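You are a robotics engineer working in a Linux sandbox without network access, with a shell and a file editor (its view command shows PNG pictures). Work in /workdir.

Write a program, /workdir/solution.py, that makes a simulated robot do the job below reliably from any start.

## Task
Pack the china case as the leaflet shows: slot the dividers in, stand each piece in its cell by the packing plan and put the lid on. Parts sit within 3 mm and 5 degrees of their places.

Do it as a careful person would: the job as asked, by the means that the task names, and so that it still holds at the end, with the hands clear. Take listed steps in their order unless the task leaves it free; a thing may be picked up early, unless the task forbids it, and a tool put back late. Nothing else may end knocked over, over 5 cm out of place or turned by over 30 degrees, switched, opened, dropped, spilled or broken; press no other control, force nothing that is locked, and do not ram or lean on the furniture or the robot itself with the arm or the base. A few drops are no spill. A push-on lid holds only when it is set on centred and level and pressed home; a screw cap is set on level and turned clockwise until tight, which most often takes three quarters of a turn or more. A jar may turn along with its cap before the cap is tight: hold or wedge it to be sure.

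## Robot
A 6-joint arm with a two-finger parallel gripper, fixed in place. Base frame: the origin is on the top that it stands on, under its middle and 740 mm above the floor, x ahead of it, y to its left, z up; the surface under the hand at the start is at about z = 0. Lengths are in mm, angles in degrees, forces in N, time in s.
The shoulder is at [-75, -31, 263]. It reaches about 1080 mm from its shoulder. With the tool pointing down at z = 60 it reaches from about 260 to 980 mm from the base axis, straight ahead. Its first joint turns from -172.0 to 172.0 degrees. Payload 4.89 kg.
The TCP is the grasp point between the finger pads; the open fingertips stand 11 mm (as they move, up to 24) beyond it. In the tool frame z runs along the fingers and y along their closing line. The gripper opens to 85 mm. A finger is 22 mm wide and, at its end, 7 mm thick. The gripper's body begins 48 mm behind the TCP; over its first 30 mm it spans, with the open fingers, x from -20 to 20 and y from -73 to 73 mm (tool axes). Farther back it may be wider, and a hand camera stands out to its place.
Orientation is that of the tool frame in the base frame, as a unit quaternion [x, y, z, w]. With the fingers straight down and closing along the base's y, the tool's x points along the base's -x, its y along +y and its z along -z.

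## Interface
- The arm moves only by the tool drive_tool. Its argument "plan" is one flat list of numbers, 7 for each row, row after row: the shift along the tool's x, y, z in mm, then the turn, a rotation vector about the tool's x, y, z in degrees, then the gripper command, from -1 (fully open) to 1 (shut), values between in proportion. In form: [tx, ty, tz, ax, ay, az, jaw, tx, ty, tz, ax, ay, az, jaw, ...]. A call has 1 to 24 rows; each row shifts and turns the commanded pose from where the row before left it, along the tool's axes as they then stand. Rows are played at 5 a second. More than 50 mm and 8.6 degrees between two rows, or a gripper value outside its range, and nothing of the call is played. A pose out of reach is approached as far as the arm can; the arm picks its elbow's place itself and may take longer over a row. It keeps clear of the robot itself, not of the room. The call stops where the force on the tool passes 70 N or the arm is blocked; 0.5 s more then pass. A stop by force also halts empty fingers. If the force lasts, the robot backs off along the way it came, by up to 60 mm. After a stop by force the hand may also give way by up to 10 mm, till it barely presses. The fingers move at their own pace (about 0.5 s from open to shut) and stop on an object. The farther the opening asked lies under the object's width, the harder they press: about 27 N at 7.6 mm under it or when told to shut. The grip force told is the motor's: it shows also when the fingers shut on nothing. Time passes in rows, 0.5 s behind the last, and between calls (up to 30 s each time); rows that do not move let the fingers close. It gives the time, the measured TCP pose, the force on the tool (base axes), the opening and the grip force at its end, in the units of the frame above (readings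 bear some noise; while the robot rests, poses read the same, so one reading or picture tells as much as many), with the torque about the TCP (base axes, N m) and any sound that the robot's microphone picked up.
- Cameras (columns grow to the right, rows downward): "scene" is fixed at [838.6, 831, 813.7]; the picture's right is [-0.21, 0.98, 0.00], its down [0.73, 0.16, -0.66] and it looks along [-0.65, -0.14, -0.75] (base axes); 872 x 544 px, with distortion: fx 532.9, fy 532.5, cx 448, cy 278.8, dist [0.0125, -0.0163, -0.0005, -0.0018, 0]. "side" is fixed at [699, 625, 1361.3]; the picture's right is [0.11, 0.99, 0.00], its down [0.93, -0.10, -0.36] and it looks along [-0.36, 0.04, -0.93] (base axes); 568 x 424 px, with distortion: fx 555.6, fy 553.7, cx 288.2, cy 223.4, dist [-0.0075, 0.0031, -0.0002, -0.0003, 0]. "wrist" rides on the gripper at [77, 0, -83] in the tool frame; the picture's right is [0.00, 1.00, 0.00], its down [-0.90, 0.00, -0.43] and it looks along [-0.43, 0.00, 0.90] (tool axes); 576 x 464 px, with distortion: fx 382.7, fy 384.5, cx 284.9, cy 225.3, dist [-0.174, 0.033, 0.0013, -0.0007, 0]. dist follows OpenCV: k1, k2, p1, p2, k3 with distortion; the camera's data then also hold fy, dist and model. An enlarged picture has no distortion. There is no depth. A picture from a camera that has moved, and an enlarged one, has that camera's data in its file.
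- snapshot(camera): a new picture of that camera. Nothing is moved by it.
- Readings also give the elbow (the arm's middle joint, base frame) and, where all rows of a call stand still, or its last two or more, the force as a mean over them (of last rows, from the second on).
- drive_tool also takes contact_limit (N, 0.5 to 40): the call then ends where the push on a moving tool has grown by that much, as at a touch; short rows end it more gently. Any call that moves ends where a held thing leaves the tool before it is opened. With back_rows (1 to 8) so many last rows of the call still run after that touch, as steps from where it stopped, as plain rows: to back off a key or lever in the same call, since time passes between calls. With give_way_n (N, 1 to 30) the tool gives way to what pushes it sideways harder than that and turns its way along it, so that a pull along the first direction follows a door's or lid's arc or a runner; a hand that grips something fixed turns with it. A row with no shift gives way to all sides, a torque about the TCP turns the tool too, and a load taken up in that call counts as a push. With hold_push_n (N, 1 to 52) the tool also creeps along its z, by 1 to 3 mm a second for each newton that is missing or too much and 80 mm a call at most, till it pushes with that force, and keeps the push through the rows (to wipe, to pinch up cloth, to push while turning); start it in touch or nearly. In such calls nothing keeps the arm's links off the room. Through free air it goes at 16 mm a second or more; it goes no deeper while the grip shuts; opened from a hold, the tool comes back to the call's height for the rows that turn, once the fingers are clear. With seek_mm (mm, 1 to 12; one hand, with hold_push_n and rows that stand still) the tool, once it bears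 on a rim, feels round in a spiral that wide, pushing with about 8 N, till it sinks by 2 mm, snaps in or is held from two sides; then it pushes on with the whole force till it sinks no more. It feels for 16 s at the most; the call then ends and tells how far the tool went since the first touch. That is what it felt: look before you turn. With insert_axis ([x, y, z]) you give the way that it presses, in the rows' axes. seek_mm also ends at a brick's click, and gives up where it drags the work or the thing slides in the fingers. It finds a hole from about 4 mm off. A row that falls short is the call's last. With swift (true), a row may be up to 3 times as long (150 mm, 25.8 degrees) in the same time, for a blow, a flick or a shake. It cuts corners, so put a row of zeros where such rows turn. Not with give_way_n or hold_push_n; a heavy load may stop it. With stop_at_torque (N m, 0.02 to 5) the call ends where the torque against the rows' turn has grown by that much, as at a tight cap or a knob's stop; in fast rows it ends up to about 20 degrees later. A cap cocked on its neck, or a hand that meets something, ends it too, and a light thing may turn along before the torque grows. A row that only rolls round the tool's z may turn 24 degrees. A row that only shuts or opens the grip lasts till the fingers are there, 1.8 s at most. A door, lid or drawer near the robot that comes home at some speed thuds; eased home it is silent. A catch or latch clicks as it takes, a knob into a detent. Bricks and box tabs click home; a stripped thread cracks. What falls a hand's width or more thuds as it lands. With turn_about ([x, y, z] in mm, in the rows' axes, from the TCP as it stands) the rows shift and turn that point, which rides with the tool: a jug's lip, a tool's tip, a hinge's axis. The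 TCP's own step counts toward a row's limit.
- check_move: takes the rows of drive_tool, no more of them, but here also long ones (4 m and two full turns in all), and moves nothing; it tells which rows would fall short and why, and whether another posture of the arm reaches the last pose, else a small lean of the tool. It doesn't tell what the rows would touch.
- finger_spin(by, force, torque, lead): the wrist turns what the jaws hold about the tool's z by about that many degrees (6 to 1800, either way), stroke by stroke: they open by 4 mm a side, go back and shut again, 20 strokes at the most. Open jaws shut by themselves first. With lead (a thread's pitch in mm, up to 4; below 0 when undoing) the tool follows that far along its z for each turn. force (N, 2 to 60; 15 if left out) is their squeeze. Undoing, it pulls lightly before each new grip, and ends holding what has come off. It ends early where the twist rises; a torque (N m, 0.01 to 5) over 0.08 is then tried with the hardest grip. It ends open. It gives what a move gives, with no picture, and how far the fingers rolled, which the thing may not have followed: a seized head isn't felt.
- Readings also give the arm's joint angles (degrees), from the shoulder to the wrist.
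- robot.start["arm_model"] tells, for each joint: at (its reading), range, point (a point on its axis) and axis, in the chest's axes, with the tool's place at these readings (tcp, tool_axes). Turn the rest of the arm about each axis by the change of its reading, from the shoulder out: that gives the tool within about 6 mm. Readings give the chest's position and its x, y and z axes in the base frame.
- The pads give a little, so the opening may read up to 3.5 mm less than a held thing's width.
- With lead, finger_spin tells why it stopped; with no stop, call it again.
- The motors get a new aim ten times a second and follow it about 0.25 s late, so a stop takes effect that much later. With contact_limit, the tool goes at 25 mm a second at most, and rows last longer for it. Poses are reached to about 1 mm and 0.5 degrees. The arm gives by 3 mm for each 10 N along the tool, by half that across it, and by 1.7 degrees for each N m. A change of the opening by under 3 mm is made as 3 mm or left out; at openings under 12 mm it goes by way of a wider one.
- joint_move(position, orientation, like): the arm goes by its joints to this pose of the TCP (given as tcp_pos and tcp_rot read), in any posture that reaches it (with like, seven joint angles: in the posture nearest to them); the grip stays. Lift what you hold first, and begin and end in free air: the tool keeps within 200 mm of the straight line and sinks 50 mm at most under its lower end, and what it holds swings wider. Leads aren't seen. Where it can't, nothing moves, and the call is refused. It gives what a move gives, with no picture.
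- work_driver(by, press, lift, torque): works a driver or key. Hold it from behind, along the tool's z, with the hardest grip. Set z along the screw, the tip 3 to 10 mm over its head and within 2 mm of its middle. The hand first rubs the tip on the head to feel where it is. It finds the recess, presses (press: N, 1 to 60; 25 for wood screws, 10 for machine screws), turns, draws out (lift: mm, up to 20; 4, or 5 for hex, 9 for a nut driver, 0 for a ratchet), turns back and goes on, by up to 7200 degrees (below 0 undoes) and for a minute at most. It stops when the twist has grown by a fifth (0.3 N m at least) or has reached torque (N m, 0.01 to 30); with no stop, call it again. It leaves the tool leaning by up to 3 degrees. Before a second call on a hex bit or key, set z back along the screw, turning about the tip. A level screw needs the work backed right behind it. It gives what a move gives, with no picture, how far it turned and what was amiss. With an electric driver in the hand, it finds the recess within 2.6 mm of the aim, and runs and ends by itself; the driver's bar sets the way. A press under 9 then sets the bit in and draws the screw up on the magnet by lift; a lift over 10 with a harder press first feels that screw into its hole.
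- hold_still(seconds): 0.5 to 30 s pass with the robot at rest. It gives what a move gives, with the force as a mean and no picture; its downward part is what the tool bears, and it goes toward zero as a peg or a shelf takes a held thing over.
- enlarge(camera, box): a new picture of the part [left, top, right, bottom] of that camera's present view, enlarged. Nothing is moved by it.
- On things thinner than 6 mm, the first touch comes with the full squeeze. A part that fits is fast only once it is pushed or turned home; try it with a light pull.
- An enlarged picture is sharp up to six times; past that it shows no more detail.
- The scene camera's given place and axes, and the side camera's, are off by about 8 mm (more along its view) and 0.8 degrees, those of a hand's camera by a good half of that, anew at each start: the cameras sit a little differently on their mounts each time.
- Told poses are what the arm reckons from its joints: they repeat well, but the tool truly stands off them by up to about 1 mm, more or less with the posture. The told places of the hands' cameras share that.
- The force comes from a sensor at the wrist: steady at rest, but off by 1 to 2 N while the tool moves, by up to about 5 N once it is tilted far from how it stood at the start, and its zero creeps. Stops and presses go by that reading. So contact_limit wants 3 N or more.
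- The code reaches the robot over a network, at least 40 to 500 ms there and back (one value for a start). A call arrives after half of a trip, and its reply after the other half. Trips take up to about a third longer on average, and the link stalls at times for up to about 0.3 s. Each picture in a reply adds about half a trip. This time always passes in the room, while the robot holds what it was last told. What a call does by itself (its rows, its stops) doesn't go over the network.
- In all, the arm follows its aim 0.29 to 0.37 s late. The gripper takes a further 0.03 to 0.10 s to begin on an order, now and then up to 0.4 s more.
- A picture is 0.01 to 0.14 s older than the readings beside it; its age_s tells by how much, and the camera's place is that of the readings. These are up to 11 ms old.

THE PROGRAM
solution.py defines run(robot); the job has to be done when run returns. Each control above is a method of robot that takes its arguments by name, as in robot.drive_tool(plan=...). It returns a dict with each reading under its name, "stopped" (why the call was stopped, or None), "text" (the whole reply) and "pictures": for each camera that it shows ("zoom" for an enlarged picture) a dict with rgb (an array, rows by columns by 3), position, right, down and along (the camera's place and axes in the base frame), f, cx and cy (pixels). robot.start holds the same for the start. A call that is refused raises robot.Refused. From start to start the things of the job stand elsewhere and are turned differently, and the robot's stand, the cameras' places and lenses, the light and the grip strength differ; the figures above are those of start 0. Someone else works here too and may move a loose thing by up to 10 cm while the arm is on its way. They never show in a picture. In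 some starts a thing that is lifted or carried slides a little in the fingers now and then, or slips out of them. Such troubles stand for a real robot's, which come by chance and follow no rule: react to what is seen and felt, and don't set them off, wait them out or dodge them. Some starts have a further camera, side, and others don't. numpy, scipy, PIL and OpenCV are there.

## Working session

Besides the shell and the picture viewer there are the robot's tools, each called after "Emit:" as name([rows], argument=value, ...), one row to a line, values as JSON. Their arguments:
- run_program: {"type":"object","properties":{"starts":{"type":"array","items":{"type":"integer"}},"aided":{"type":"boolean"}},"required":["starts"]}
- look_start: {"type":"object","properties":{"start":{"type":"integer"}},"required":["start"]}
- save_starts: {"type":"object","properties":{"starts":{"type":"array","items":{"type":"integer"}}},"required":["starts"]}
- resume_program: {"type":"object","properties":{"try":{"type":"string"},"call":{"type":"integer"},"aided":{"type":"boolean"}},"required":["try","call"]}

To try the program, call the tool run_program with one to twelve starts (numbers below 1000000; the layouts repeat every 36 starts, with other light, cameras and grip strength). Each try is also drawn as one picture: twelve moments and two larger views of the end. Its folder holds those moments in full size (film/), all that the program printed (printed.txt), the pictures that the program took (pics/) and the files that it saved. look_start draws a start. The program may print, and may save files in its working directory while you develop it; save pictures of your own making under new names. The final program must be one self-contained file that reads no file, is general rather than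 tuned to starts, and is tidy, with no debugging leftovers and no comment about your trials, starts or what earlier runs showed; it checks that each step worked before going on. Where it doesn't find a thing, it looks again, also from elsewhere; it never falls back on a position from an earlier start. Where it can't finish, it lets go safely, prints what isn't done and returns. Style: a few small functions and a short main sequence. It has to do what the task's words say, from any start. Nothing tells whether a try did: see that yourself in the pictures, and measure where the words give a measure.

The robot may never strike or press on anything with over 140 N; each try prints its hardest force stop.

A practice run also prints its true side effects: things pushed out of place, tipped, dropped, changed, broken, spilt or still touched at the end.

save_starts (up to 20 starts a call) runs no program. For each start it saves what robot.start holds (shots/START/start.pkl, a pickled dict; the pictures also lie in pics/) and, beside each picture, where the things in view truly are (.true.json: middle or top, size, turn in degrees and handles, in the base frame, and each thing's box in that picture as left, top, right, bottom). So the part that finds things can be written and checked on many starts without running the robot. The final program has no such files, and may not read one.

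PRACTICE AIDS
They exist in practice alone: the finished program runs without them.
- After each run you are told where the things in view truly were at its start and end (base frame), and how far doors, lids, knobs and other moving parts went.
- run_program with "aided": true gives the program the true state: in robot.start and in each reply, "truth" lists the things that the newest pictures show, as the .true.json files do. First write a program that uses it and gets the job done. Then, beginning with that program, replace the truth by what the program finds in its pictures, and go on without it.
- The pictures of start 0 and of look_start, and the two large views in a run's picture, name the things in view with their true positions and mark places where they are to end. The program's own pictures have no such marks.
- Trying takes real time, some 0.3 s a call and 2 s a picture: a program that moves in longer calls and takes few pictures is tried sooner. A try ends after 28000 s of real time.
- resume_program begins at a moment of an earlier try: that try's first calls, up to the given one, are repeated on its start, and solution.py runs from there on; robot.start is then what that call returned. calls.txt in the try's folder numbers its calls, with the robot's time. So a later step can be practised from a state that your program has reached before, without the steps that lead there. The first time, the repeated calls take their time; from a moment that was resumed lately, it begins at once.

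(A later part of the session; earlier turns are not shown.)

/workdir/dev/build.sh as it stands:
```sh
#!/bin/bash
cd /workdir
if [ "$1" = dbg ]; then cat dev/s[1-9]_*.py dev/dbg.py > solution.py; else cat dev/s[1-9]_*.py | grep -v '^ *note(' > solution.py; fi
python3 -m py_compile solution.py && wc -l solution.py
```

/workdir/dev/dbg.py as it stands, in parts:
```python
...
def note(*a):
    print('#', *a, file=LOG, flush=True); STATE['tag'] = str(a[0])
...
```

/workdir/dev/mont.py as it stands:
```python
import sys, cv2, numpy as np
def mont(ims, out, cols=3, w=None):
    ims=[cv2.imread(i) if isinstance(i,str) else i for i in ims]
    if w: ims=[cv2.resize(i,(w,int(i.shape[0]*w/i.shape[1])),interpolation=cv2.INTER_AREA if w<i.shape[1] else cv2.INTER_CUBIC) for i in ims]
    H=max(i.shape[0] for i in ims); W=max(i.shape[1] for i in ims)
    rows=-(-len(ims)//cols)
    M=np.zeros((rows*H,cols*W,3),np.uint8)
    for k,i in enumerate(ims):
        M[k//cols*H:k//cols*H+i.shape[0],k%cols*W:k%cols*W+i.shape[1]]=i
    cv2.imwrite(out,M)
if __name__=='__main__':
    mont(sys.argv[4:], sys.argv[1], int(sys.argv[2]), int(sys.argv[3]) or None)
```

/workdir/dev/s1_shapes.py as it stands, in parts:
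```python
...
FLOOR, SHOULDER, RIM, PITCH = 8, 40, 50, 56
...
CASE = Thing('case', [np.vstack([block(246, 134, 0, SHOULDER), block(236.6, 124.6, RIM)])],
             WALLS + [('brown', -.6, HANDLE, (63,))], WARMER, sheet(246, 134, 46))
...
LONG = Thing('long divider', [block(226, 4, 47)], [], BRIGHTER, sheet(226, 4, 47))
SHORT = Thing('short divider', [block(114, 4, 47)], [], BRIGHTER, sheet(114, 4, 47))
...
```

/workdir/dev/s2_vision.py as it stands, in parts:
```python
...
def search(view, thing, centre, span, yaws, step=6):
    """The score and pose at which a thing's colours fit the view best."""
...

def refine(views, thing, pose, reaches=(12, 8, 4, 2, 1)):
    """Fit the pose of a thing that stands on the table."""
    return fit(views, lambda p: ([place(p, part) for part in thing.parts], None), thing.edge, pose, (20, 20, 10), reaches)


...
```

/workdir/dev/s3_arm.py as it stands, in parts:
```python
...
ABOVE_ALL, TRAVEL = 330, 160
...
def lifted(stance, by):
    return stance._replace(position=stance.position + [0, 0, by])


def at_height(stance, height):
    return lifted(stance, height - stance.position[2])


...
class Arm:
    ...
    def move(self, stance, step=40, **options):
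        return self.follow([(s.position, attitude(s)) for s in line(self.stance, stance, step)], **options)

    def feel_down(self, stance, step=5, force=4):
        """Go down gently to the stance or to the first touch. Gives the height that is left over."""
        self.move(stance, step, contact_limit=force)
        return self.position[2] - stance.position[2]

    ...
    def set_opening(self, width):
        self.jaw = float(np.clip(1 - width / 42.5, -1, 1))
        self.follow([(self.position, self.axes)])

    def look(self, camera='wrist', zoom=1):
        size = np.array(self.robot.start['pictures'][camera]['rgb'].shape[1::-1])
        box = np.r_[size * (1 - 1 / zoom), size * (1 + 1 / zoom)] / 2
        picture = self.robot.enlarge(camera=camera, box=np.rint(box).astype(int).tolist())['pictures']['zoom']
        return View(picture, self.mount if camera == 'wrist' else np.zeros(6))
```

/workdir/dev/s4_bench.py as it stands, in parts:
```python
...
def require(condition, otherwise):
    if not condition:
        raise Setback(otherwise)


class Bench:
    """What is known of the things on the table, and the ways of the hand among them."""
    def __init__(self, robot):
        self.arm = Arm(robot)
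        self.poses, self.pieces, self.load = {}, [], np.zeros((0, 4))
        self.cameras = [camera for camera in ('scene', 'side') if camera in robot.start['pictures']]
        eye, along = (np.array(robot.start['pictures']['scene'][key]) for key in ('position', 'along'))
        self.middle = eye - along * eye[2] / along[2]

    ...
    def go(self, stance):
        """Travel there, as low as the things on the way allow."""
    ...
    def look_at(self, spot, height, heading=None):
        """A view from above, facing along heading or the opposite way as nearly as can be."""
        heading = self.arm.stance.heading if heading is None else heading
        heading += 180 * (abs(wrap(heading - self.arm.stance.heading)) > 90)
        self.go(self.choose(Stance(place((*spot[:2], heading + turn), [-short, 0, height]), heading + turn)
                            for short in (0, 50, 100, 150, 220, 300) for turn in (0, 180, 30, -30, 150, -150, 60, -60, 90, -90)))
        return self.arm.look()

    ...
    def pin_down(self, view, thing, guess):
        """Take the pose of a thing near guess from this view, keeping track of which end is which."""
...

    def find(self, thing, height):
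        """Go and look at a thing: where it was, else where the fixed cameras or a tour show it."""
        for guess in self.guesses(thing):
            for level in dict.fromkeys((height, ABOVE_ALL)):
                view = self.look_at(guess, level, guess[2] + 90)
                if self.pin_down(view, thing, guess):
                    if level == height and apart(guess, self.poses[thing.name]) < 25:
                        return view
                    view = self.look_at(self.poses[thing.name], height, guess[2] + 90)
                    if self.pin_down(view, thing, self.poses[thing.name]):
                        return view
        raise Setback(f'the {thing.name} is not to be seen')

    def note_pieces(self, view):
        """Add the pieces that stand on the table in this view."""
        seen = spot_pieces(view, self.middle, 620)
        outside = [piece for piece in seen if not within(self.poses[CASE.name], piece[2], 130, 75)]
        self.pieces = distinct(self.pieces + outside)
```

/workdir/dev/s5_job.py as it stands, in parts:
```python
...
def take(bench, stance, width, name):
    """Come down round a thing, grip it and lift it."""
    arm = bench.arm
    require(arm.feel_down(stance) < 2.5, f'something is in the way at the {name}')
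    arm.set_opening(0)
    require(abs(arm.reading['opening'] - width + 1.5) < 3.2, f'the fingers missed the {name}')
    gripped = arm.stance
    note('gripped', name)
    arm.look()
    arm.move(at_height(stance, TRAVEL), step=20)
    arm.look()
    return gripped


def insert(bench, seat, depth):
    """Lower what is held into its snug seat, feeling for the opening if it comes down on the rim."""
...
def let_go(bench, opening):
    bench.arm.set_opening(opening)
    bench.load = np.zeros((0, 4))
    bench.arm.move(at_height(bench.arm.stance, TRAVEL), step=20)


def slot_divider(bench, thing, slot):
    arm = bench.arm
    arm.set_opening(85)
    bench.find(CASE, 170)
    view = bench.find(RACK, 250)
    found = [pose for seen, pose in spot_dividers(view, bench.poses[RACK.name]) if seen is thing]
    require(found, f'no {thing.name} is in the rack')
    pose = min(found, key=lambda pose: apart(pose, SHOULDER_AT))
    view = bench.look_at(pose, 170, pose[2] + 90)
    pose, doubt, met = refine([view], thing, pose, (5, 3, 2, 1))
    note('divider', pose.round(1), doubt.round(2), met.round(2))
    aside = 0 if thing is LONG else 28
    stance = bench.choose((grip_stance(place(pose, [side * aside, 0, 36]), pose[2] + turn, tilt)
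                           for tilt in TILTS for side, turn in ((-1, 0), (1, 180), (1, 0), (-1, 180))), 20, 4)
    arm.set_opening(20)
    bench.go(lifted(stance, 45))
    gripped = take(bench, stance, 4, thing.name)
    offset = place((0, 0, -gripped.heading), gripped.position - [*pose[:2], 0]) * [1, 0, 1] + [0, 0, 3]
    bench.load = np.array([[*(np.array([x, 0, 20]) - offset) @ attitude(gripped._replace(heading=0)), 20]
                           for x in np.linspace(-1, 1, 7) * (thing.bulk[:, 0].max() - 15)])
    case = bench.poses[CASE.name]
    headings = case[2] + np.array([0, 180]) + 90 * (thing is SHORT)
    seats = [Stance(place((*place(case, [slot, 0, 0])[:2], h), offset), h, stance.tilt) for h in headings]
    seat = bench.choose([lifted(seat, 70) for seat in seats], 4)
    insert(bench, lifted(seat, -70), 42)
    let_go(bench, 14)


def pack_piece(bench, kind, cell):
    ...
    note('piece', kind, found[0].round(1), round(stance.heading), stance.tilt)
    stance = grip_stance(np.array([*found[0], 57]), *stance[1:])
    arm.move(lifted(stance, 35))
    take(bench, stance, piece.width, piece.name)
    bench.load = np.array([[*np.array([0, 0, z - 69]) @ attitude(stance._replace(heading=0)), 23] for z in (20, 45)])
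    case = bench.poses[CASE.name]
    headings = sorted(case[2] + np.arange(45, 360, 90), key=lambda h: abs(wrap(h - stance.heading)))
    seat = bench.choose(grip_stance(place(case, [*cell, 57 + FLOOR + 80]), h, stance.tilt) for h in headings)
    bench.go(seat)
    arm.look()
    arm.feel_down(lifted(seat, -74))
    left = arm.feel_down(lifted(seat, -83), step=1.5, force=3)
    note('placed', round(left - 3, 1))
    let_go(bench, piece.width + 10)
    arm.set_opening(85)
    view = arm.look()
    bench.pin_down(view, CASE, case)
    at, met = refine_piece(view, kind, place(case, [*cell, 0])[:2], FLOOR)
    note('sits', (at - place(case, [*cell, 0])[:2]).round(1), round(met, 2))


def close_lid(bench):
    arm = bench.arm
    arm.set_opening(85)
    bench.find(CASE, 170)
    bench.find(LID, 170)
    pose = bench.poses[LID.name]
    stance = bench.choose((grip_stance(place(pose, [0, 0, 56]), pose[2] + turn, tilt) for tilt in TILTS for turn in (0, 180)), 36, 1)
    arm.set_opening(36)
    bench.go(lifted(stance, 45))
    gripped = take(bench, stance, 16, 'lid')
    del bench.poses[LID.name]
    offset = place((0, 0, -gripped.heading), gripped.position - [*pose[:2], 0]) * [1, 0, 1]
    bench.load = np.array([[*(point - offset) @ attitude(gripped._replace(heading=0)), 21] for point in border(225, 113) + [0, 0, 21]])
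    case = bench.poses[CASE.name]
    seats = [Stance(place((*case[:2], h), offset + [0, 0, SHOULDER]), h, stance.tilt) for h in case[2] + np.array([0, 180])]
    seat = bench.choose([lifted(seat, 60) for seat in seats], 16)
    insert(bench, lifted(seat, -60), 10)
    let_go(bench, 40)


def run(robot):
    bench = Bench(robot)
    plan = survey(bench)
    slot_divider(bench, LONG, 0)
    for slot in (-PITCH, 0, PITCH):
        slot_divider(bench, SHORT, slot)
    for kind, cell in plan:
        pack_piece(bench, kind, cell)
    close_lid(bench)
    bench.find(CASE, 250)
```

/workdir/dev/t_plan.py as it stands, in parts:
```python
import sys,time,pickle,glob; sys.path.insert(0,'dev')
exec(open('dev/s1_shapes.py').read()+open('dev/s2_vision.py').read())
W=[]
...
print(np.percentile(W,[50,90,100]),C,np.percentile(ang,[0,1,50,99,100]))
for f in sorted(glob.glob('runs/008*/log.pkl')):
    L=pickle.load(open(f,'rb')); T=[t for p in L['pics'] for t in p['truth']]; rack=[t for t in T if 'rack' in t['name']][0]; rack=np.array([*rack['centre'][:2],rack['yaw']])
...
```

Emit:
run_program(starts=[1], aided=true)

```text
start 1: the program ran to its end; ended at 388 s after 252 calls; force stops 0; side effects: none; picture: runs/011_start1/film.png
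truly, at the start (base frame, mm): china case middle [542.0, -221.0, 25.0], turned -48.0 degrees; long divider middle [542.0, 48.0, 26.0], turned -50.0 degrees; short divider middle [441.0, 60.0, 26.0], turned -50.0 degrees; short divider middle [535.0, -52.0, 26.0], turned -50.0 degrees; short divider middle [515.0, 26.0, 26.0], turned -50.0 degrees; egg cup middle [663.0, -111.0, 31.0], turned -85.0 degrees; egg cup middle [642.0, -519.0, 31.0], turned -30.0 degrees; egg cup middle [766.0, -291.0, 31.0], turned 85.0 degrees; egg cup middle [752.0, -150.0, 31.0], turned -65.0 degrees; cordial cup middle [479.0, -379.0, 32.0], turned -37.0 degrees; cordial cup middle [913.0, -406.0, 32.0], turned -143.0 degrees; salt shaker middle [750.0, -460.0, 33.0], turned 139.0 degrees; pepper shaker middle [445.0, -469.0, 33.0], turned -177.0 degrees; china case lid middle [284.0, -14.0, 33.0], turned -41.0 degrees
truly, at the end (base frame, mm): china case middle [541.0, -221.0, 25.0], turned -48.0 degrees; long divider middle [542.0, -220.0, 29.0], turned 132.0 degrees; short divider middle [504.0, -179.0, 29.0], turned -138.0 degrees; short divider middle [579.0, -262.0, 29.0], turned -138.0 degrees; short divider middle [541.0, -221.0, 29.0], turned -138.0 degrees; egg cup middle [617.0, -264.0, 39.0], turned -85.0 degrees; egg cup middle [505.0, -139.0, 39.0], turned -30.0 degrees; egg cup middle [581.0, -222.0, 39.0], turned 40.0 degrees; egg cup middle [502.0, -218.0, 39.0], turned -66.0 degrees; cordial cup middle [444.0, -308.0, 32.0], turned -37.0 degrees; cordial cup middle [913.0, -406.0, 32.0], turned -143.0 degrees; salt shaker middle [577.0, -304.0, 41.0], turned 139.0 degrees; pepper shaker middle [545.0, -183.0, 41.0], turned -177.0 degrees; china case lid middle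 [284.0, -14.0, 33.0], turned -41.0 degrees; divider rack middle [515.0, 26.0, 9.0], turned -50.0 degrees
CRASH rm.reading['opening'] - width + 1.5) < 3.2, f'the fingers missed the {name}')
    ~~~~~~~^^^^^^^^^^^^^^^^^^^^^^^^^^^^^^^^^^^^^^^^^^^^^^^^^^^^^^^^^^^^^^^^^^^^^^^^^^^^^^^^^^^
  File "solution.py", line 524, in require
    raise Setback(otherwise)
<run_path>.Setback: the fingers missed the cordial cup
```

```bash
cd /workdir; grep -v '^# go' $(ls -td runs/*/ | head -1)log.txt | grep -E '^#|Error|File|Setback' | cut -c1-260 | head -90
```

```text
# glimpse plan 1.13 [ 943. -270.  325.]
# glimpse leaflet 0.93 [583. 126. 310.]
# glimpse lid 0.88 [283. -36. 140.]
# glimpse rack 0.75 [523.  24. 130.]
# glimpse case 0.81 [ 535. -234.  130.]
# pin case 0.94 [0.81] [ 543.7 -222.7  131.8]
# calibrate [ 541.11 -220.85  131.87] [ 3.03 -0.72  8.17  0.26  0.28 -0.12] [1.   1.   1.   1.   1.   1.   0.82 0.98 0.91 0.85]
# labels [0.   0.42]
# pieces [('yellow', array([ 766., -292.])), ('yellow', array([ 753., -150.])), ('blue', array([ 662., -110.])), ('red', array([ 478., -379.])), ('blue', array([ 641., -521.])), ('dark', array([ 444., -469.])), ('red', array([ 915., -408.])), ('white', array([
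# pin case 0.96 [0.88] [ 541.4 -220.7  311.9]
# pin rack 1.01 [0.97] [515.   26.5 129.8]
# divider [541.7  48.3 129.8] [0.45 0.54 0.06] [0.95]
# gripped long divider
# entry 0.4
# seated 0.1
# pin case 0.97 [0.86] [ 541.4 -220.7  311.9]
# pin rack 1.17 [0.97] [515.   27.  129.8]
# divider [441.1  59.8 129.8] [0.35 0.42 0.15] [1.]
# gripped short divider
# entry -0.8
# seated 0.1
# pin case 0.97 [0.92] [ 541.3 -220.6  311.9]
# pin rack 1.18 [0.98] [514.5  26.6 129.8]
# divider [514.7  26.4 129.8] [0.34 0.4  0.15] [1.]
# gripped short divider
# entry -0.2
# seated 0.2
# pin case 0.97 [0.88] [ 541.4 -220.6  311.8]
# pin rack 1.19 [0.97] [515.2  26.4 129.8]
# divider [534.8 -52.6 129.8] [0.28 0.33 0.14] [1.]
# gripped short divider
# entry -0.3
# seated -0.1
# piece yellow [ 765.9 -290.6] 42 0
# gripped yellow egg cup
# placed -0.3
# pin case 0.69 [1.] [ 541.2 -221.   311.8]
# sits [-0.3  0.3] 0.78
# piece yellow [ 752.2 -149.8] -3 0
# gripped yellow egg cup
# placed -0.1
# pin case 0.81 [0.77] [ 540.7 -220.6  311.9]
# sits [0.2 0.4] 0.8
# piece blue [ 662.6 -111. ] -3 0
# gripped blue egg cup
# placed 0.1
# pin case 0.4 [1.] [ 540.7 -220.6  311.8]
# sits [-0.7  0.4] 0.84
# piece blue [ 641.8 -519.1] -3 0
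# gripped blue egg cup
# placed 0.3
# pin case 0.64 [0.81] [ 543.1 -222.9  311.8]
# sits [-0.5  0.3] 0.82
# piece dark [ 445.1 -468.7] -3 0
# gripped pepper shaker
# placed 0.0
# pin case 0.51 [0.92] [ 541.1 -220.8  311.8]
# sits [ 0.2 -0.4] 0.76
# piece white [ 750.5 -460.6] -3 0
# gripped salt shaker
# placed 0.2
# pin case 0.33 [0.31] [ 612.4 -299.7  312.1]
# sits [-0.9  0.1] 0.76
# piece red [ 479.3 -378.8] -3 0
  File "solution.py", line 855, in run
  File "solution.py", line 815, in run
  File "solution.py", line 770, in pack_piece
  File "solution.py", line 689, in take
  File "solution.py", line 524, in require
    raise Setback(otherwise)
<run_path>.Setback: the fingers missed the cordial cup
# cpu 10
```

```bash
cd /workdir && R=runs/011_start1; grep -B4 -A8 'piece red' $R/log.txt | cut -c1-220 | grep -v File; echo; grep -A14 'gripped long' $R/log.txt | cut -c1-230; echo; grep -E '\| ' $R/log.txt | grep pic | cut -c1-100 | head -40
```

```text
# go [12 12 12 12]
247 t382 r4  [ 478.  -378.7  160.3] h-3.2 F [0.2, -0.4, -0.4] T [0.06, 0.06, -0.01] o 58.9  
248 t383 r2  [ 477.2 -378.3  118.8] h-3.2 F [-0.1, -0.6, 0.5] T [0.09, -0.03, 0.02] o 58.9  
249 pic wrist 
# piece red [ 479.3 -378.8] -3 0
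250 t385 r1  [ 479.7 -378.8  103.7] h-3.2 F [0.2, -0.2, 0.2] T [0.03, 0.03, 0.01] o 58.9  
251 t387 r7 contact=4 [ 479.7 -379.    68.9] h-3.7 F [0.3, 0.1, -0.3] T [0.0, 0.03, 0.0] o 58.9  
252 t388 r1  [ 479.7 -379.    68.8] h-3.7 F [-0.3, -0.2, -0.1] T [0.05, -0.04, -0.01] o 0.0  | cordial cup [-40.2  68.6 -36.8] yaw -33 tilt 0
Traceback (most recent call last):

# gripped long divider
44 pic wrist | long divider [  0.3  -0.1 -22.4] yaw 0 tilt 0
45 t76 r6  [540.7  48.3 159.8] h129.8 F [-0.3, -0.3, -0.5] T [0.04, -0.05, -0.02] o 4.1  | long divider [ -0.4  -0.  -22.8] yaw 0 tilt 0
46 pic wrist | long divider [ -0.4  -0.  -22.8] yaw 0 tilt 0
# go [12 12 12 12]
47 t82 r24  [ 539.8 -221.3  160.5] h-48.5 F [0.1, 0.4, -0.4] T [-0.06, 0.01, -0.01] o 4.1  | long divider [ -0.1   0.3 -22.5] yaw 1 tilt 0
48 t83 r2  [ 542.1 -220.8  108.1] h-48.0 F [-0.1, -0.1, -0.1] T [0.02, -0.04, 0.01] o 4.1  | long divider [ -0.7   0.5 -22.1] yaw 0 tilt 0
49 t84 r2  [ 541.1 -220.7   97.5] h-48.4 F [0.2, -0.1, -0.3] T [0.02, 0.01, 0.02] o 4.1  | long divider [ -0.6   0.4 -22.5] yaw 0 tilt 0
50 t86 r2  [ 541.5 -220.4   97.5] h-48.1 F [0.0, 0.0, -0.4] T [-0.01, -0.02, 0.0] o 4.1  | long divider [ -0.6  -0.1 -22.5] yaw 0 tilt 0
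51 pic wrist | long divider [ -0.6  -0.1 -22.5] yaw 0 tilt 0
52 t89 r11 contact=3 [ 541.5 -221.    87.8] h-48.0 F [-0.3, -0.7, 0.1] T [0.11, -0.04, 0.02] o 4.1  | long divider [ -0.4   1.  -22.8] yaw 0 tilt 0
# entry 0.4
53 t92 r13 contact=10 [ 542.  -220.7   51.5] h-48.0 F [-1.5, 1.1, 7.0] T [0.01, 0.03, 0.0] o 4.1  | long divider [ -0.5   0.5 -22.5] yaw 0 tilt 0
# seated 0.1
54 t94 r1  [ 542.  -220.7   51.4] h-48.0 F [0.1, -0.2, 0.3] T [0.03, 0.0, 0.01] o 13.9  

44 pic wrist | long divider [  0.3  -0.1 -22.4] yaw 0 tilt 0
46 pic wrist | long divider [ -0.4  -0.  -22.8] yaw 0 tilt 0
51 pic wrist | long divider [ -0.6  -0.1 -22.5] yaw 0 tilt 0
69 pic wrist | short divider [ 28.4   0.2 -22.2] yaw 0 tilt 0
71 pic wrist | short divider [ 28.   -0.  -22.6] yaw 0 tilt 0
76 pic wrist | short divider [ 28.2   0.3 -22.8] yaw 0 tilt 0
94 pic wrist | short divider [ 27.7  -0.6 -21. ] yaw -0 tilt 0
96 pic wrist | short divider [ 27.5  -0.2 -20.9] yaw 0 tilt 0
101 pic wrist | short divider [ 27.7   0.3 -20.5] yaw 0 tilt 0
119 pic wrist | short divider [ 26.8   0.3 -22.3] yaw 1 tilt 0
121 pic wrist | short divider [ 27.5  -0.3 -22.9] yaw 0 tilt 0
126 pic wrist | short divider [ 27.2   0.3 -22.2] yaw 0 tilt 0
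139 pic wrist | egg cup [ -0.3  -0.  -38.1] yaw 43 tilt 0
141 pic wrist | egg cup [ -0.4  -0.3 -37.6] yaw 43 tilt 0
144 pic wrist | egg cup [ -0.4   0.5 -37.8] yaw 43 tilt 0
158 pic wrist | egg cup [  0.1   0.1 -38. ] yaw -62 tilt 0
160 pic wrist | egg cup [ -0.4   0.6 -37.9] yaw -62 tilt 1
163 pic wrist | egg cup [ -0.3   0.4 -37.8] yaw -62 tilt 1
177 pic wrist | egg cup [ -0.4  -0.2 -38.1] yaw -82 tilt 0
179 pic wrist | egg cup [ -0.1   0.4 -37.4] yaw -82 tilt 0
182 pic wrist | egg cup [  0.1   0.3 -37.9] yaw -82 tilt 1
196 pic wrist | egg cup [ -0.4   0.5 -38.5] yaw -26 tilt 0
198 pic wrist | egg cup [ -0.7   0.2 -37.9] yaw -27 tilt 0
201 pic wrist | egg cup [ -0.3  -0.  -38.2] yaw -27 tilt 0
215 pic wrist | pepper shaker [ -0.3   0.1 -36. ] yaw 6 tilt 0
217 pic wrist | pepper shaker [ -0.8  -0.3 -35.7] yaw 6 tilt 0
220 pic wrist | pepper shaker [ -0.3   0.4 -36. ] yaw 6 tilt 0
234 pic wrist | salt shaker [ -0.6   0.3 -36.3] yaw -38 tilt 0
236 pic wrist | salt shaker [ -0.3   0.5 -36.7] yaw -38 tilt 0
239 pic wrist | salt shaker [ -0.5   0.2 -35.9] yaw -38 tilt 0
```

View /workdir/runs/011_start1/film.png

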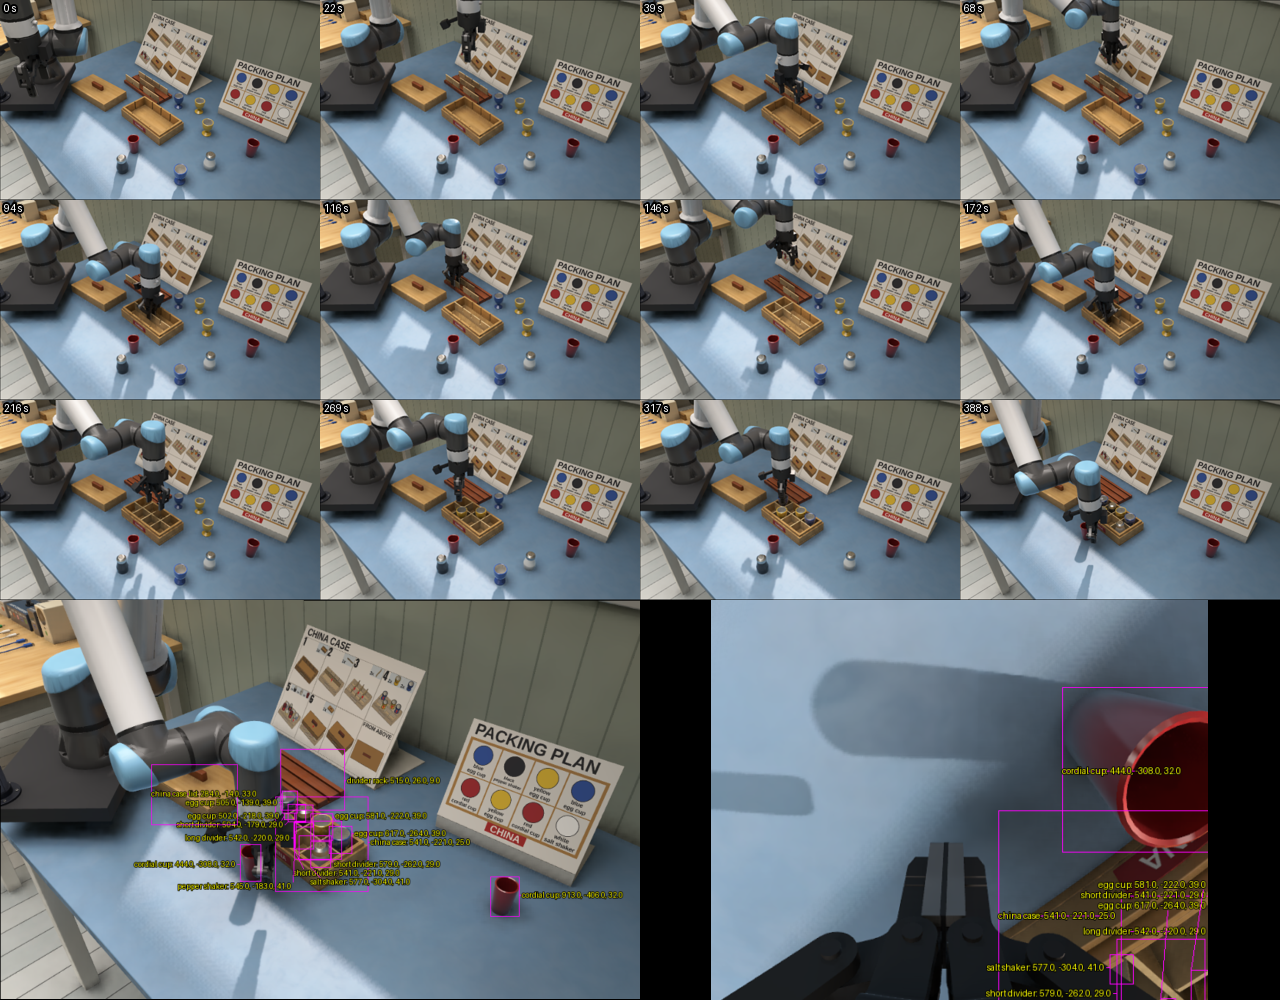

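```bash
cd /workdir && cat > dev/show.py <<'E'
import sys,pickle; sys.path.insert(0,'/workdir/dev')
from mont import *
L=pickle.load(open(sys.argv[1]+'/log.pkl','rb')); P={p['n']:p for p in L['pics']}; ims=[]
for n in sys.argv[4:]:
    im=P[int(n)]['pic']['rgb'][...,::-1].copy(); cv2.putText(im,n,(5,25),0,.9,(0,255,255),2); ims.append(im)
mont(ims,'/workdir/v/a.png',int(sys.argv[2]),int(sys.argv[3]))
E
grep -E ' pic wrist' runs/011_start1/log.txt | cut -d' ' -f1 | tr '\n' ' '; python3 dev/show.py runs/011_start1 4 400 31 34 37 46 51 57 71 76 141 144 150 217 245 249 2>&1 | tail -1
```

```text
5 8 10 12 14 16 18 21 24 28 31 34 36 38 44 46 51 59 61 63 69 71 76 84 86 88 94 96 101 109 111 113 119 121 126 135 139 141 144 150 154 158 160 163 169 173 177 179 182 188 192 196 198 201 207 211 215 217 220 226 230 234 236 239 245 249 KeyError: 37
```

```bash
cd /workdir && python3 dev/show.py runs/011_start1 4 400 34 36 38 46 51 59 71 76 141 144 150 188 217 220 245 249
```

```text
(no output)
```

View /workdir/v/a.png

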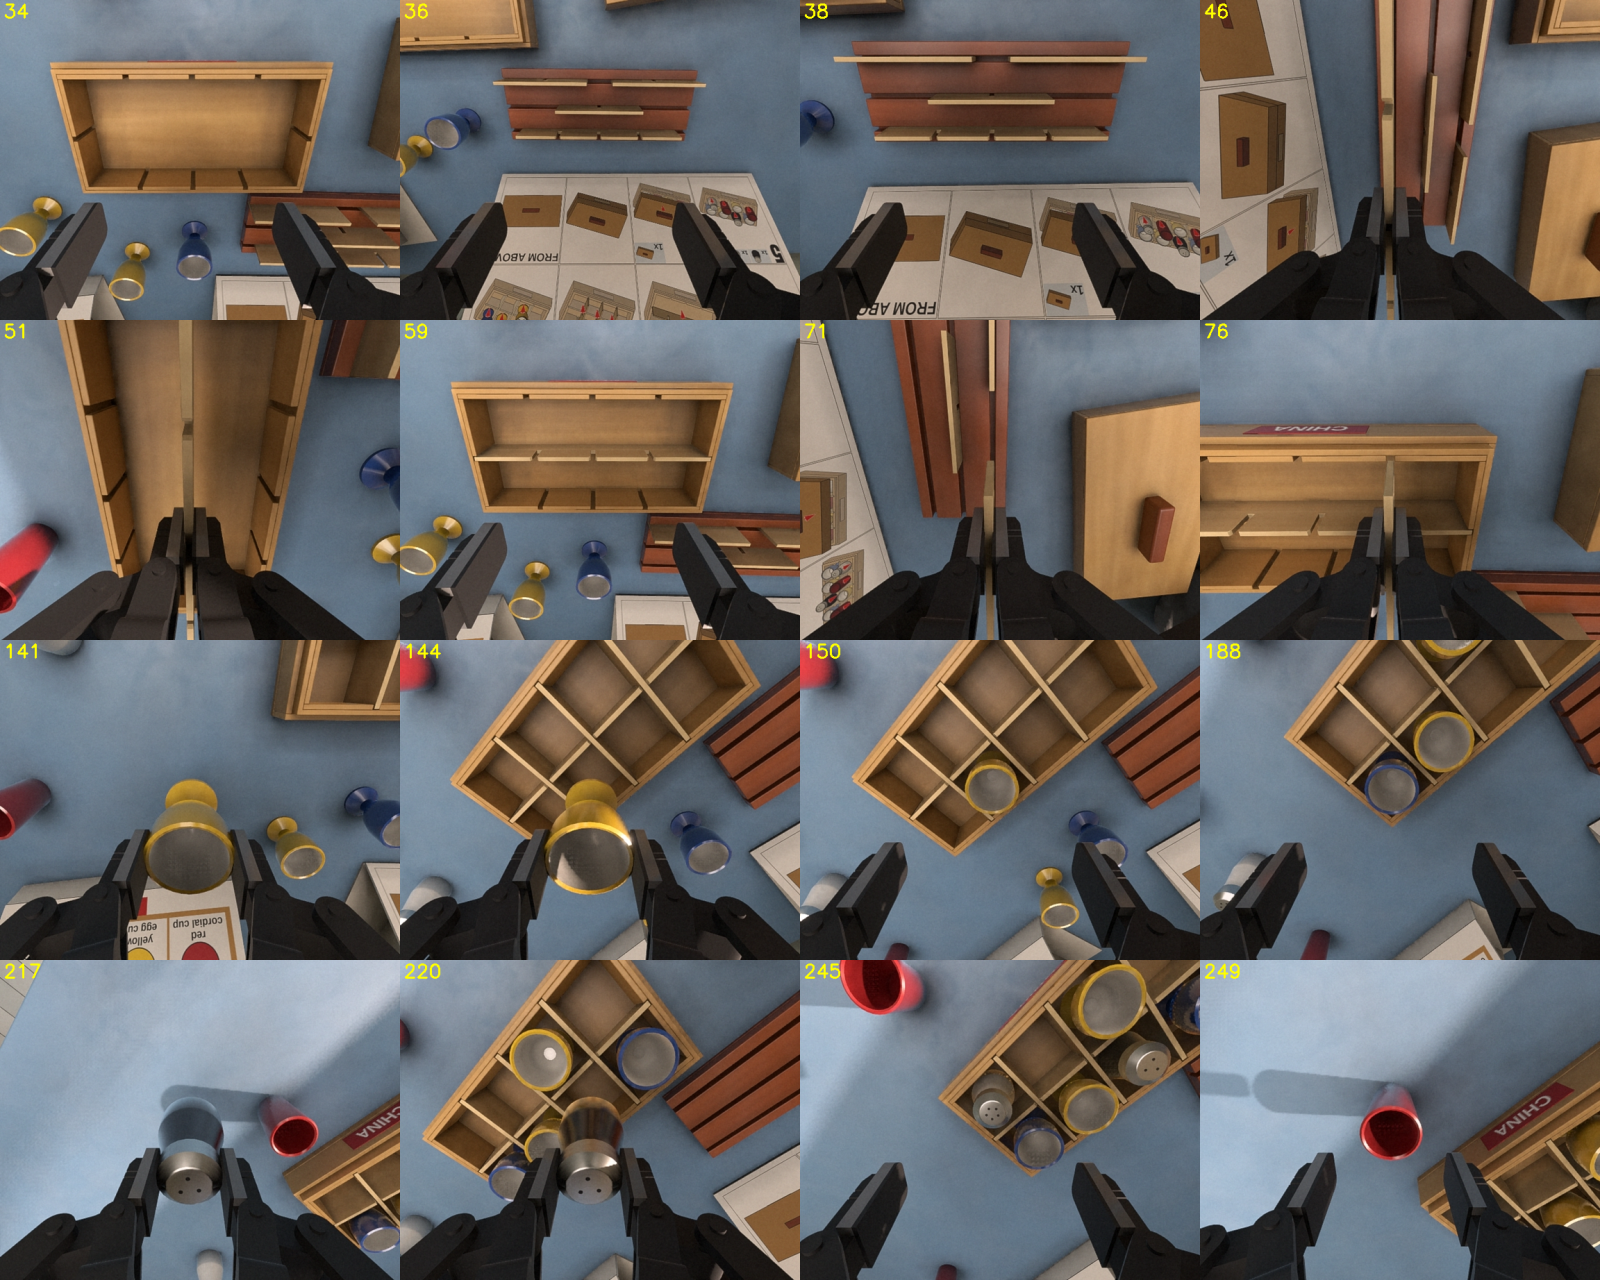

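```bash
cd /workdir && python3 - <<'E'
s=open('dev/s5_job.py').read()
s=s.replace("""    gripped = arm.stance
    note('gripped', name)
    arm.look()
    arm.move(at_height(stance, TRAVEL), step=20)
    arm.look()
""","""    gripped = bench.taken_at = arm.stance
    note('gripped', name)
    require(arm.move(at_height(stance, TRAVEL), step=20), f'the {name} slipped out')
    arm.look()
""")
s=s.replace("    bench.load = np.zeros((0, 4))\n    bench.arm.move","    bench.load, bench.taken_at = np.zeros((0, 4)), None\n    bench.arm.move")
s=s.replace("    bench.pin_down(view, CASE, case)\n","    bench.follow_case(view)\n")
s=s.replace("    insert(bench, lifted(seat, -70), 42)\n","    require(insert(bench, lifted(seat, -70), 42), 'it does not go in')\n")
s=s.replace("    insert(bench, lifted(seat, -60), 10)\n","    require(insert(bench, lifted(seat, -60), 10), 'it does not go on')\n")
s=s.replace("    bench.go(seat)\n    arm.look()\n    arm.feel_down(lifted(seat, -74))\n","    bench.go(seat)\n    require(bench.follow_case(arm.look()), 'the case has moved')\n    require(arm.feel_down(lifted(seat, -74)) < 2.5, 'it does not go in')\n")
s=s[:s.index("def run(robot)")]+'''def recover(bench):
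    """Put back what is still held, and look round."""
    arm = bench.arm
    if bench.taken_at and arm.reading['opening'] > 1.5:
        arm.move(at_height(arm.stance, TRAVEL), step=10)
        bench.go(lifted(bench.taken_at, 50))
        arm.feel_down(lifted(bench.taken_at, -2), step=3)
    let_go(bench, arm.reading['opening'] + 12)
    arm.set_opening(85)
    spot = arm.position
    bench.note_pieces(bench.look_at(spot, 280))
    arm.look('scene')
    bench.find(CASE, 170)


def persist(bench, step, *details):
    for _ in range(4):
        try:
            return step(bench, *details)
        except Setback as setback:
            note('SETBACK', setback)
            reason = setback
            recover(bench)
    raise reason


def run(robot):
    bench = Bench(robot)
    plan = persist(bench, survey)
    persist(bench, slot_divider, LONG, 0)
    for slot in (-PITCH, 0, PITCH):
        persist(bench, slot_divider, SHORT, slot)
    for kind, cell in plan:
        persist(bench, pack_piece, kind, cell)
    persist(bench, close_lid)
    bench.arm.look()
    bench.arm.set_opening(85)
    bench.look_at(bench.poses[CASE.name], 250, bench.poses[CASE.name][2] + 90)
'''
open('dev/s5_job.py','w').write(s)
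s=open('dev/s4_bench.py').read()
s=s.replace("        self.poses, self.pieces, self.load = {}, [], np.zeros((0, 4))\n","        self.poses, self.pieces = {}, []\n        self.load, self.taken_at = np.zeros((0, 4)), None\n")
s=s.replace("    def find(self","""    def follow_case(self, view):
        \"\"\"Whether this view, even of a part, shows the case about where it was; a slight shift is taken over.\"\"\"
        pose, _, met = refine([view], CASE, self.poses[CASE.name], (3, 2, 1), (.5, .5, .15))
        note('follow', (pose - self.poses[CASE.name]).round(2), met.round(2))
        if met[0] > .45:
            self.poses[CASE.name] = pose
        return met[0] > .45

    def find(self""")
open('dev/s4_bench.py','w').write(s)
s=open('dev/s2_vision.py').read()
s=s.replace("def refine(views, thing, pose, reaches=(12, 8, 4, 2, 1)):","def refine(views, thing, pose, reaches=(12, 8, 4, 2, 1), slack=(20, 20, 10)):").replace("pose, (20, 20, 10), reaches)","pose, slack, reaches)")
open('dev/s2_vision.py','w').write(s)
E
cat > dev/sum.py <<'E'
import sys,glob,re,pickle,numpy as np
for d in sorted(glob.glob('/workdir/runs/%s_*'%sys.argv[1]),key=lambda d:int(d.split('start')[-1])):
    try: T=open(d+'/log.txt').read().split('\n')
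    except Exception as e: print(d,'no log'); continue
    print('==',d.split('/')[-1]); last=None; out=[]
    for i,l in enumerate(T):
        if l.startswith('# gripped'): last=None
        m=re.search(r'\| (.*?) \[(.*?)\] yaw (\S+) tilt (\S+)',l)
        if m:
            cur=np.array([*map(float,m[2].split()),float(m[4])])
            if last is not None and last[0]==m[1] and np.abs(cur-last[1]).max()>1.9 and ' o 0.0' not in l: out.append('  SHIFT@%s %s %s->%s'%(l.split()[0],m[1],last[1],cur))
            last=(m[1],cur)
        if re.match(r'# (SETBACK|wiggled|calibrate|labels|cpu|WARN)|Traceback|\S*(Error|Setback|Refused|StopIt)',l): out.append('  @%s %s'%(next((x.split()[0] for x in T[i::-1] if x[:1].isdigit()),''),l[:170]))
        if l.startswith('# sits'):
            v=np.array(re.search(r'\[(.*?)\]',l)[1].split(),float)
            if np.hypot(*v)>1.5: out.append('  '+l)
    print('\n'.join(out[:int(sys.argv[2]) if len(sys.argv)>2 else 25]))
E
dev/build.sh dbg
```

```text
896 solution.py
```

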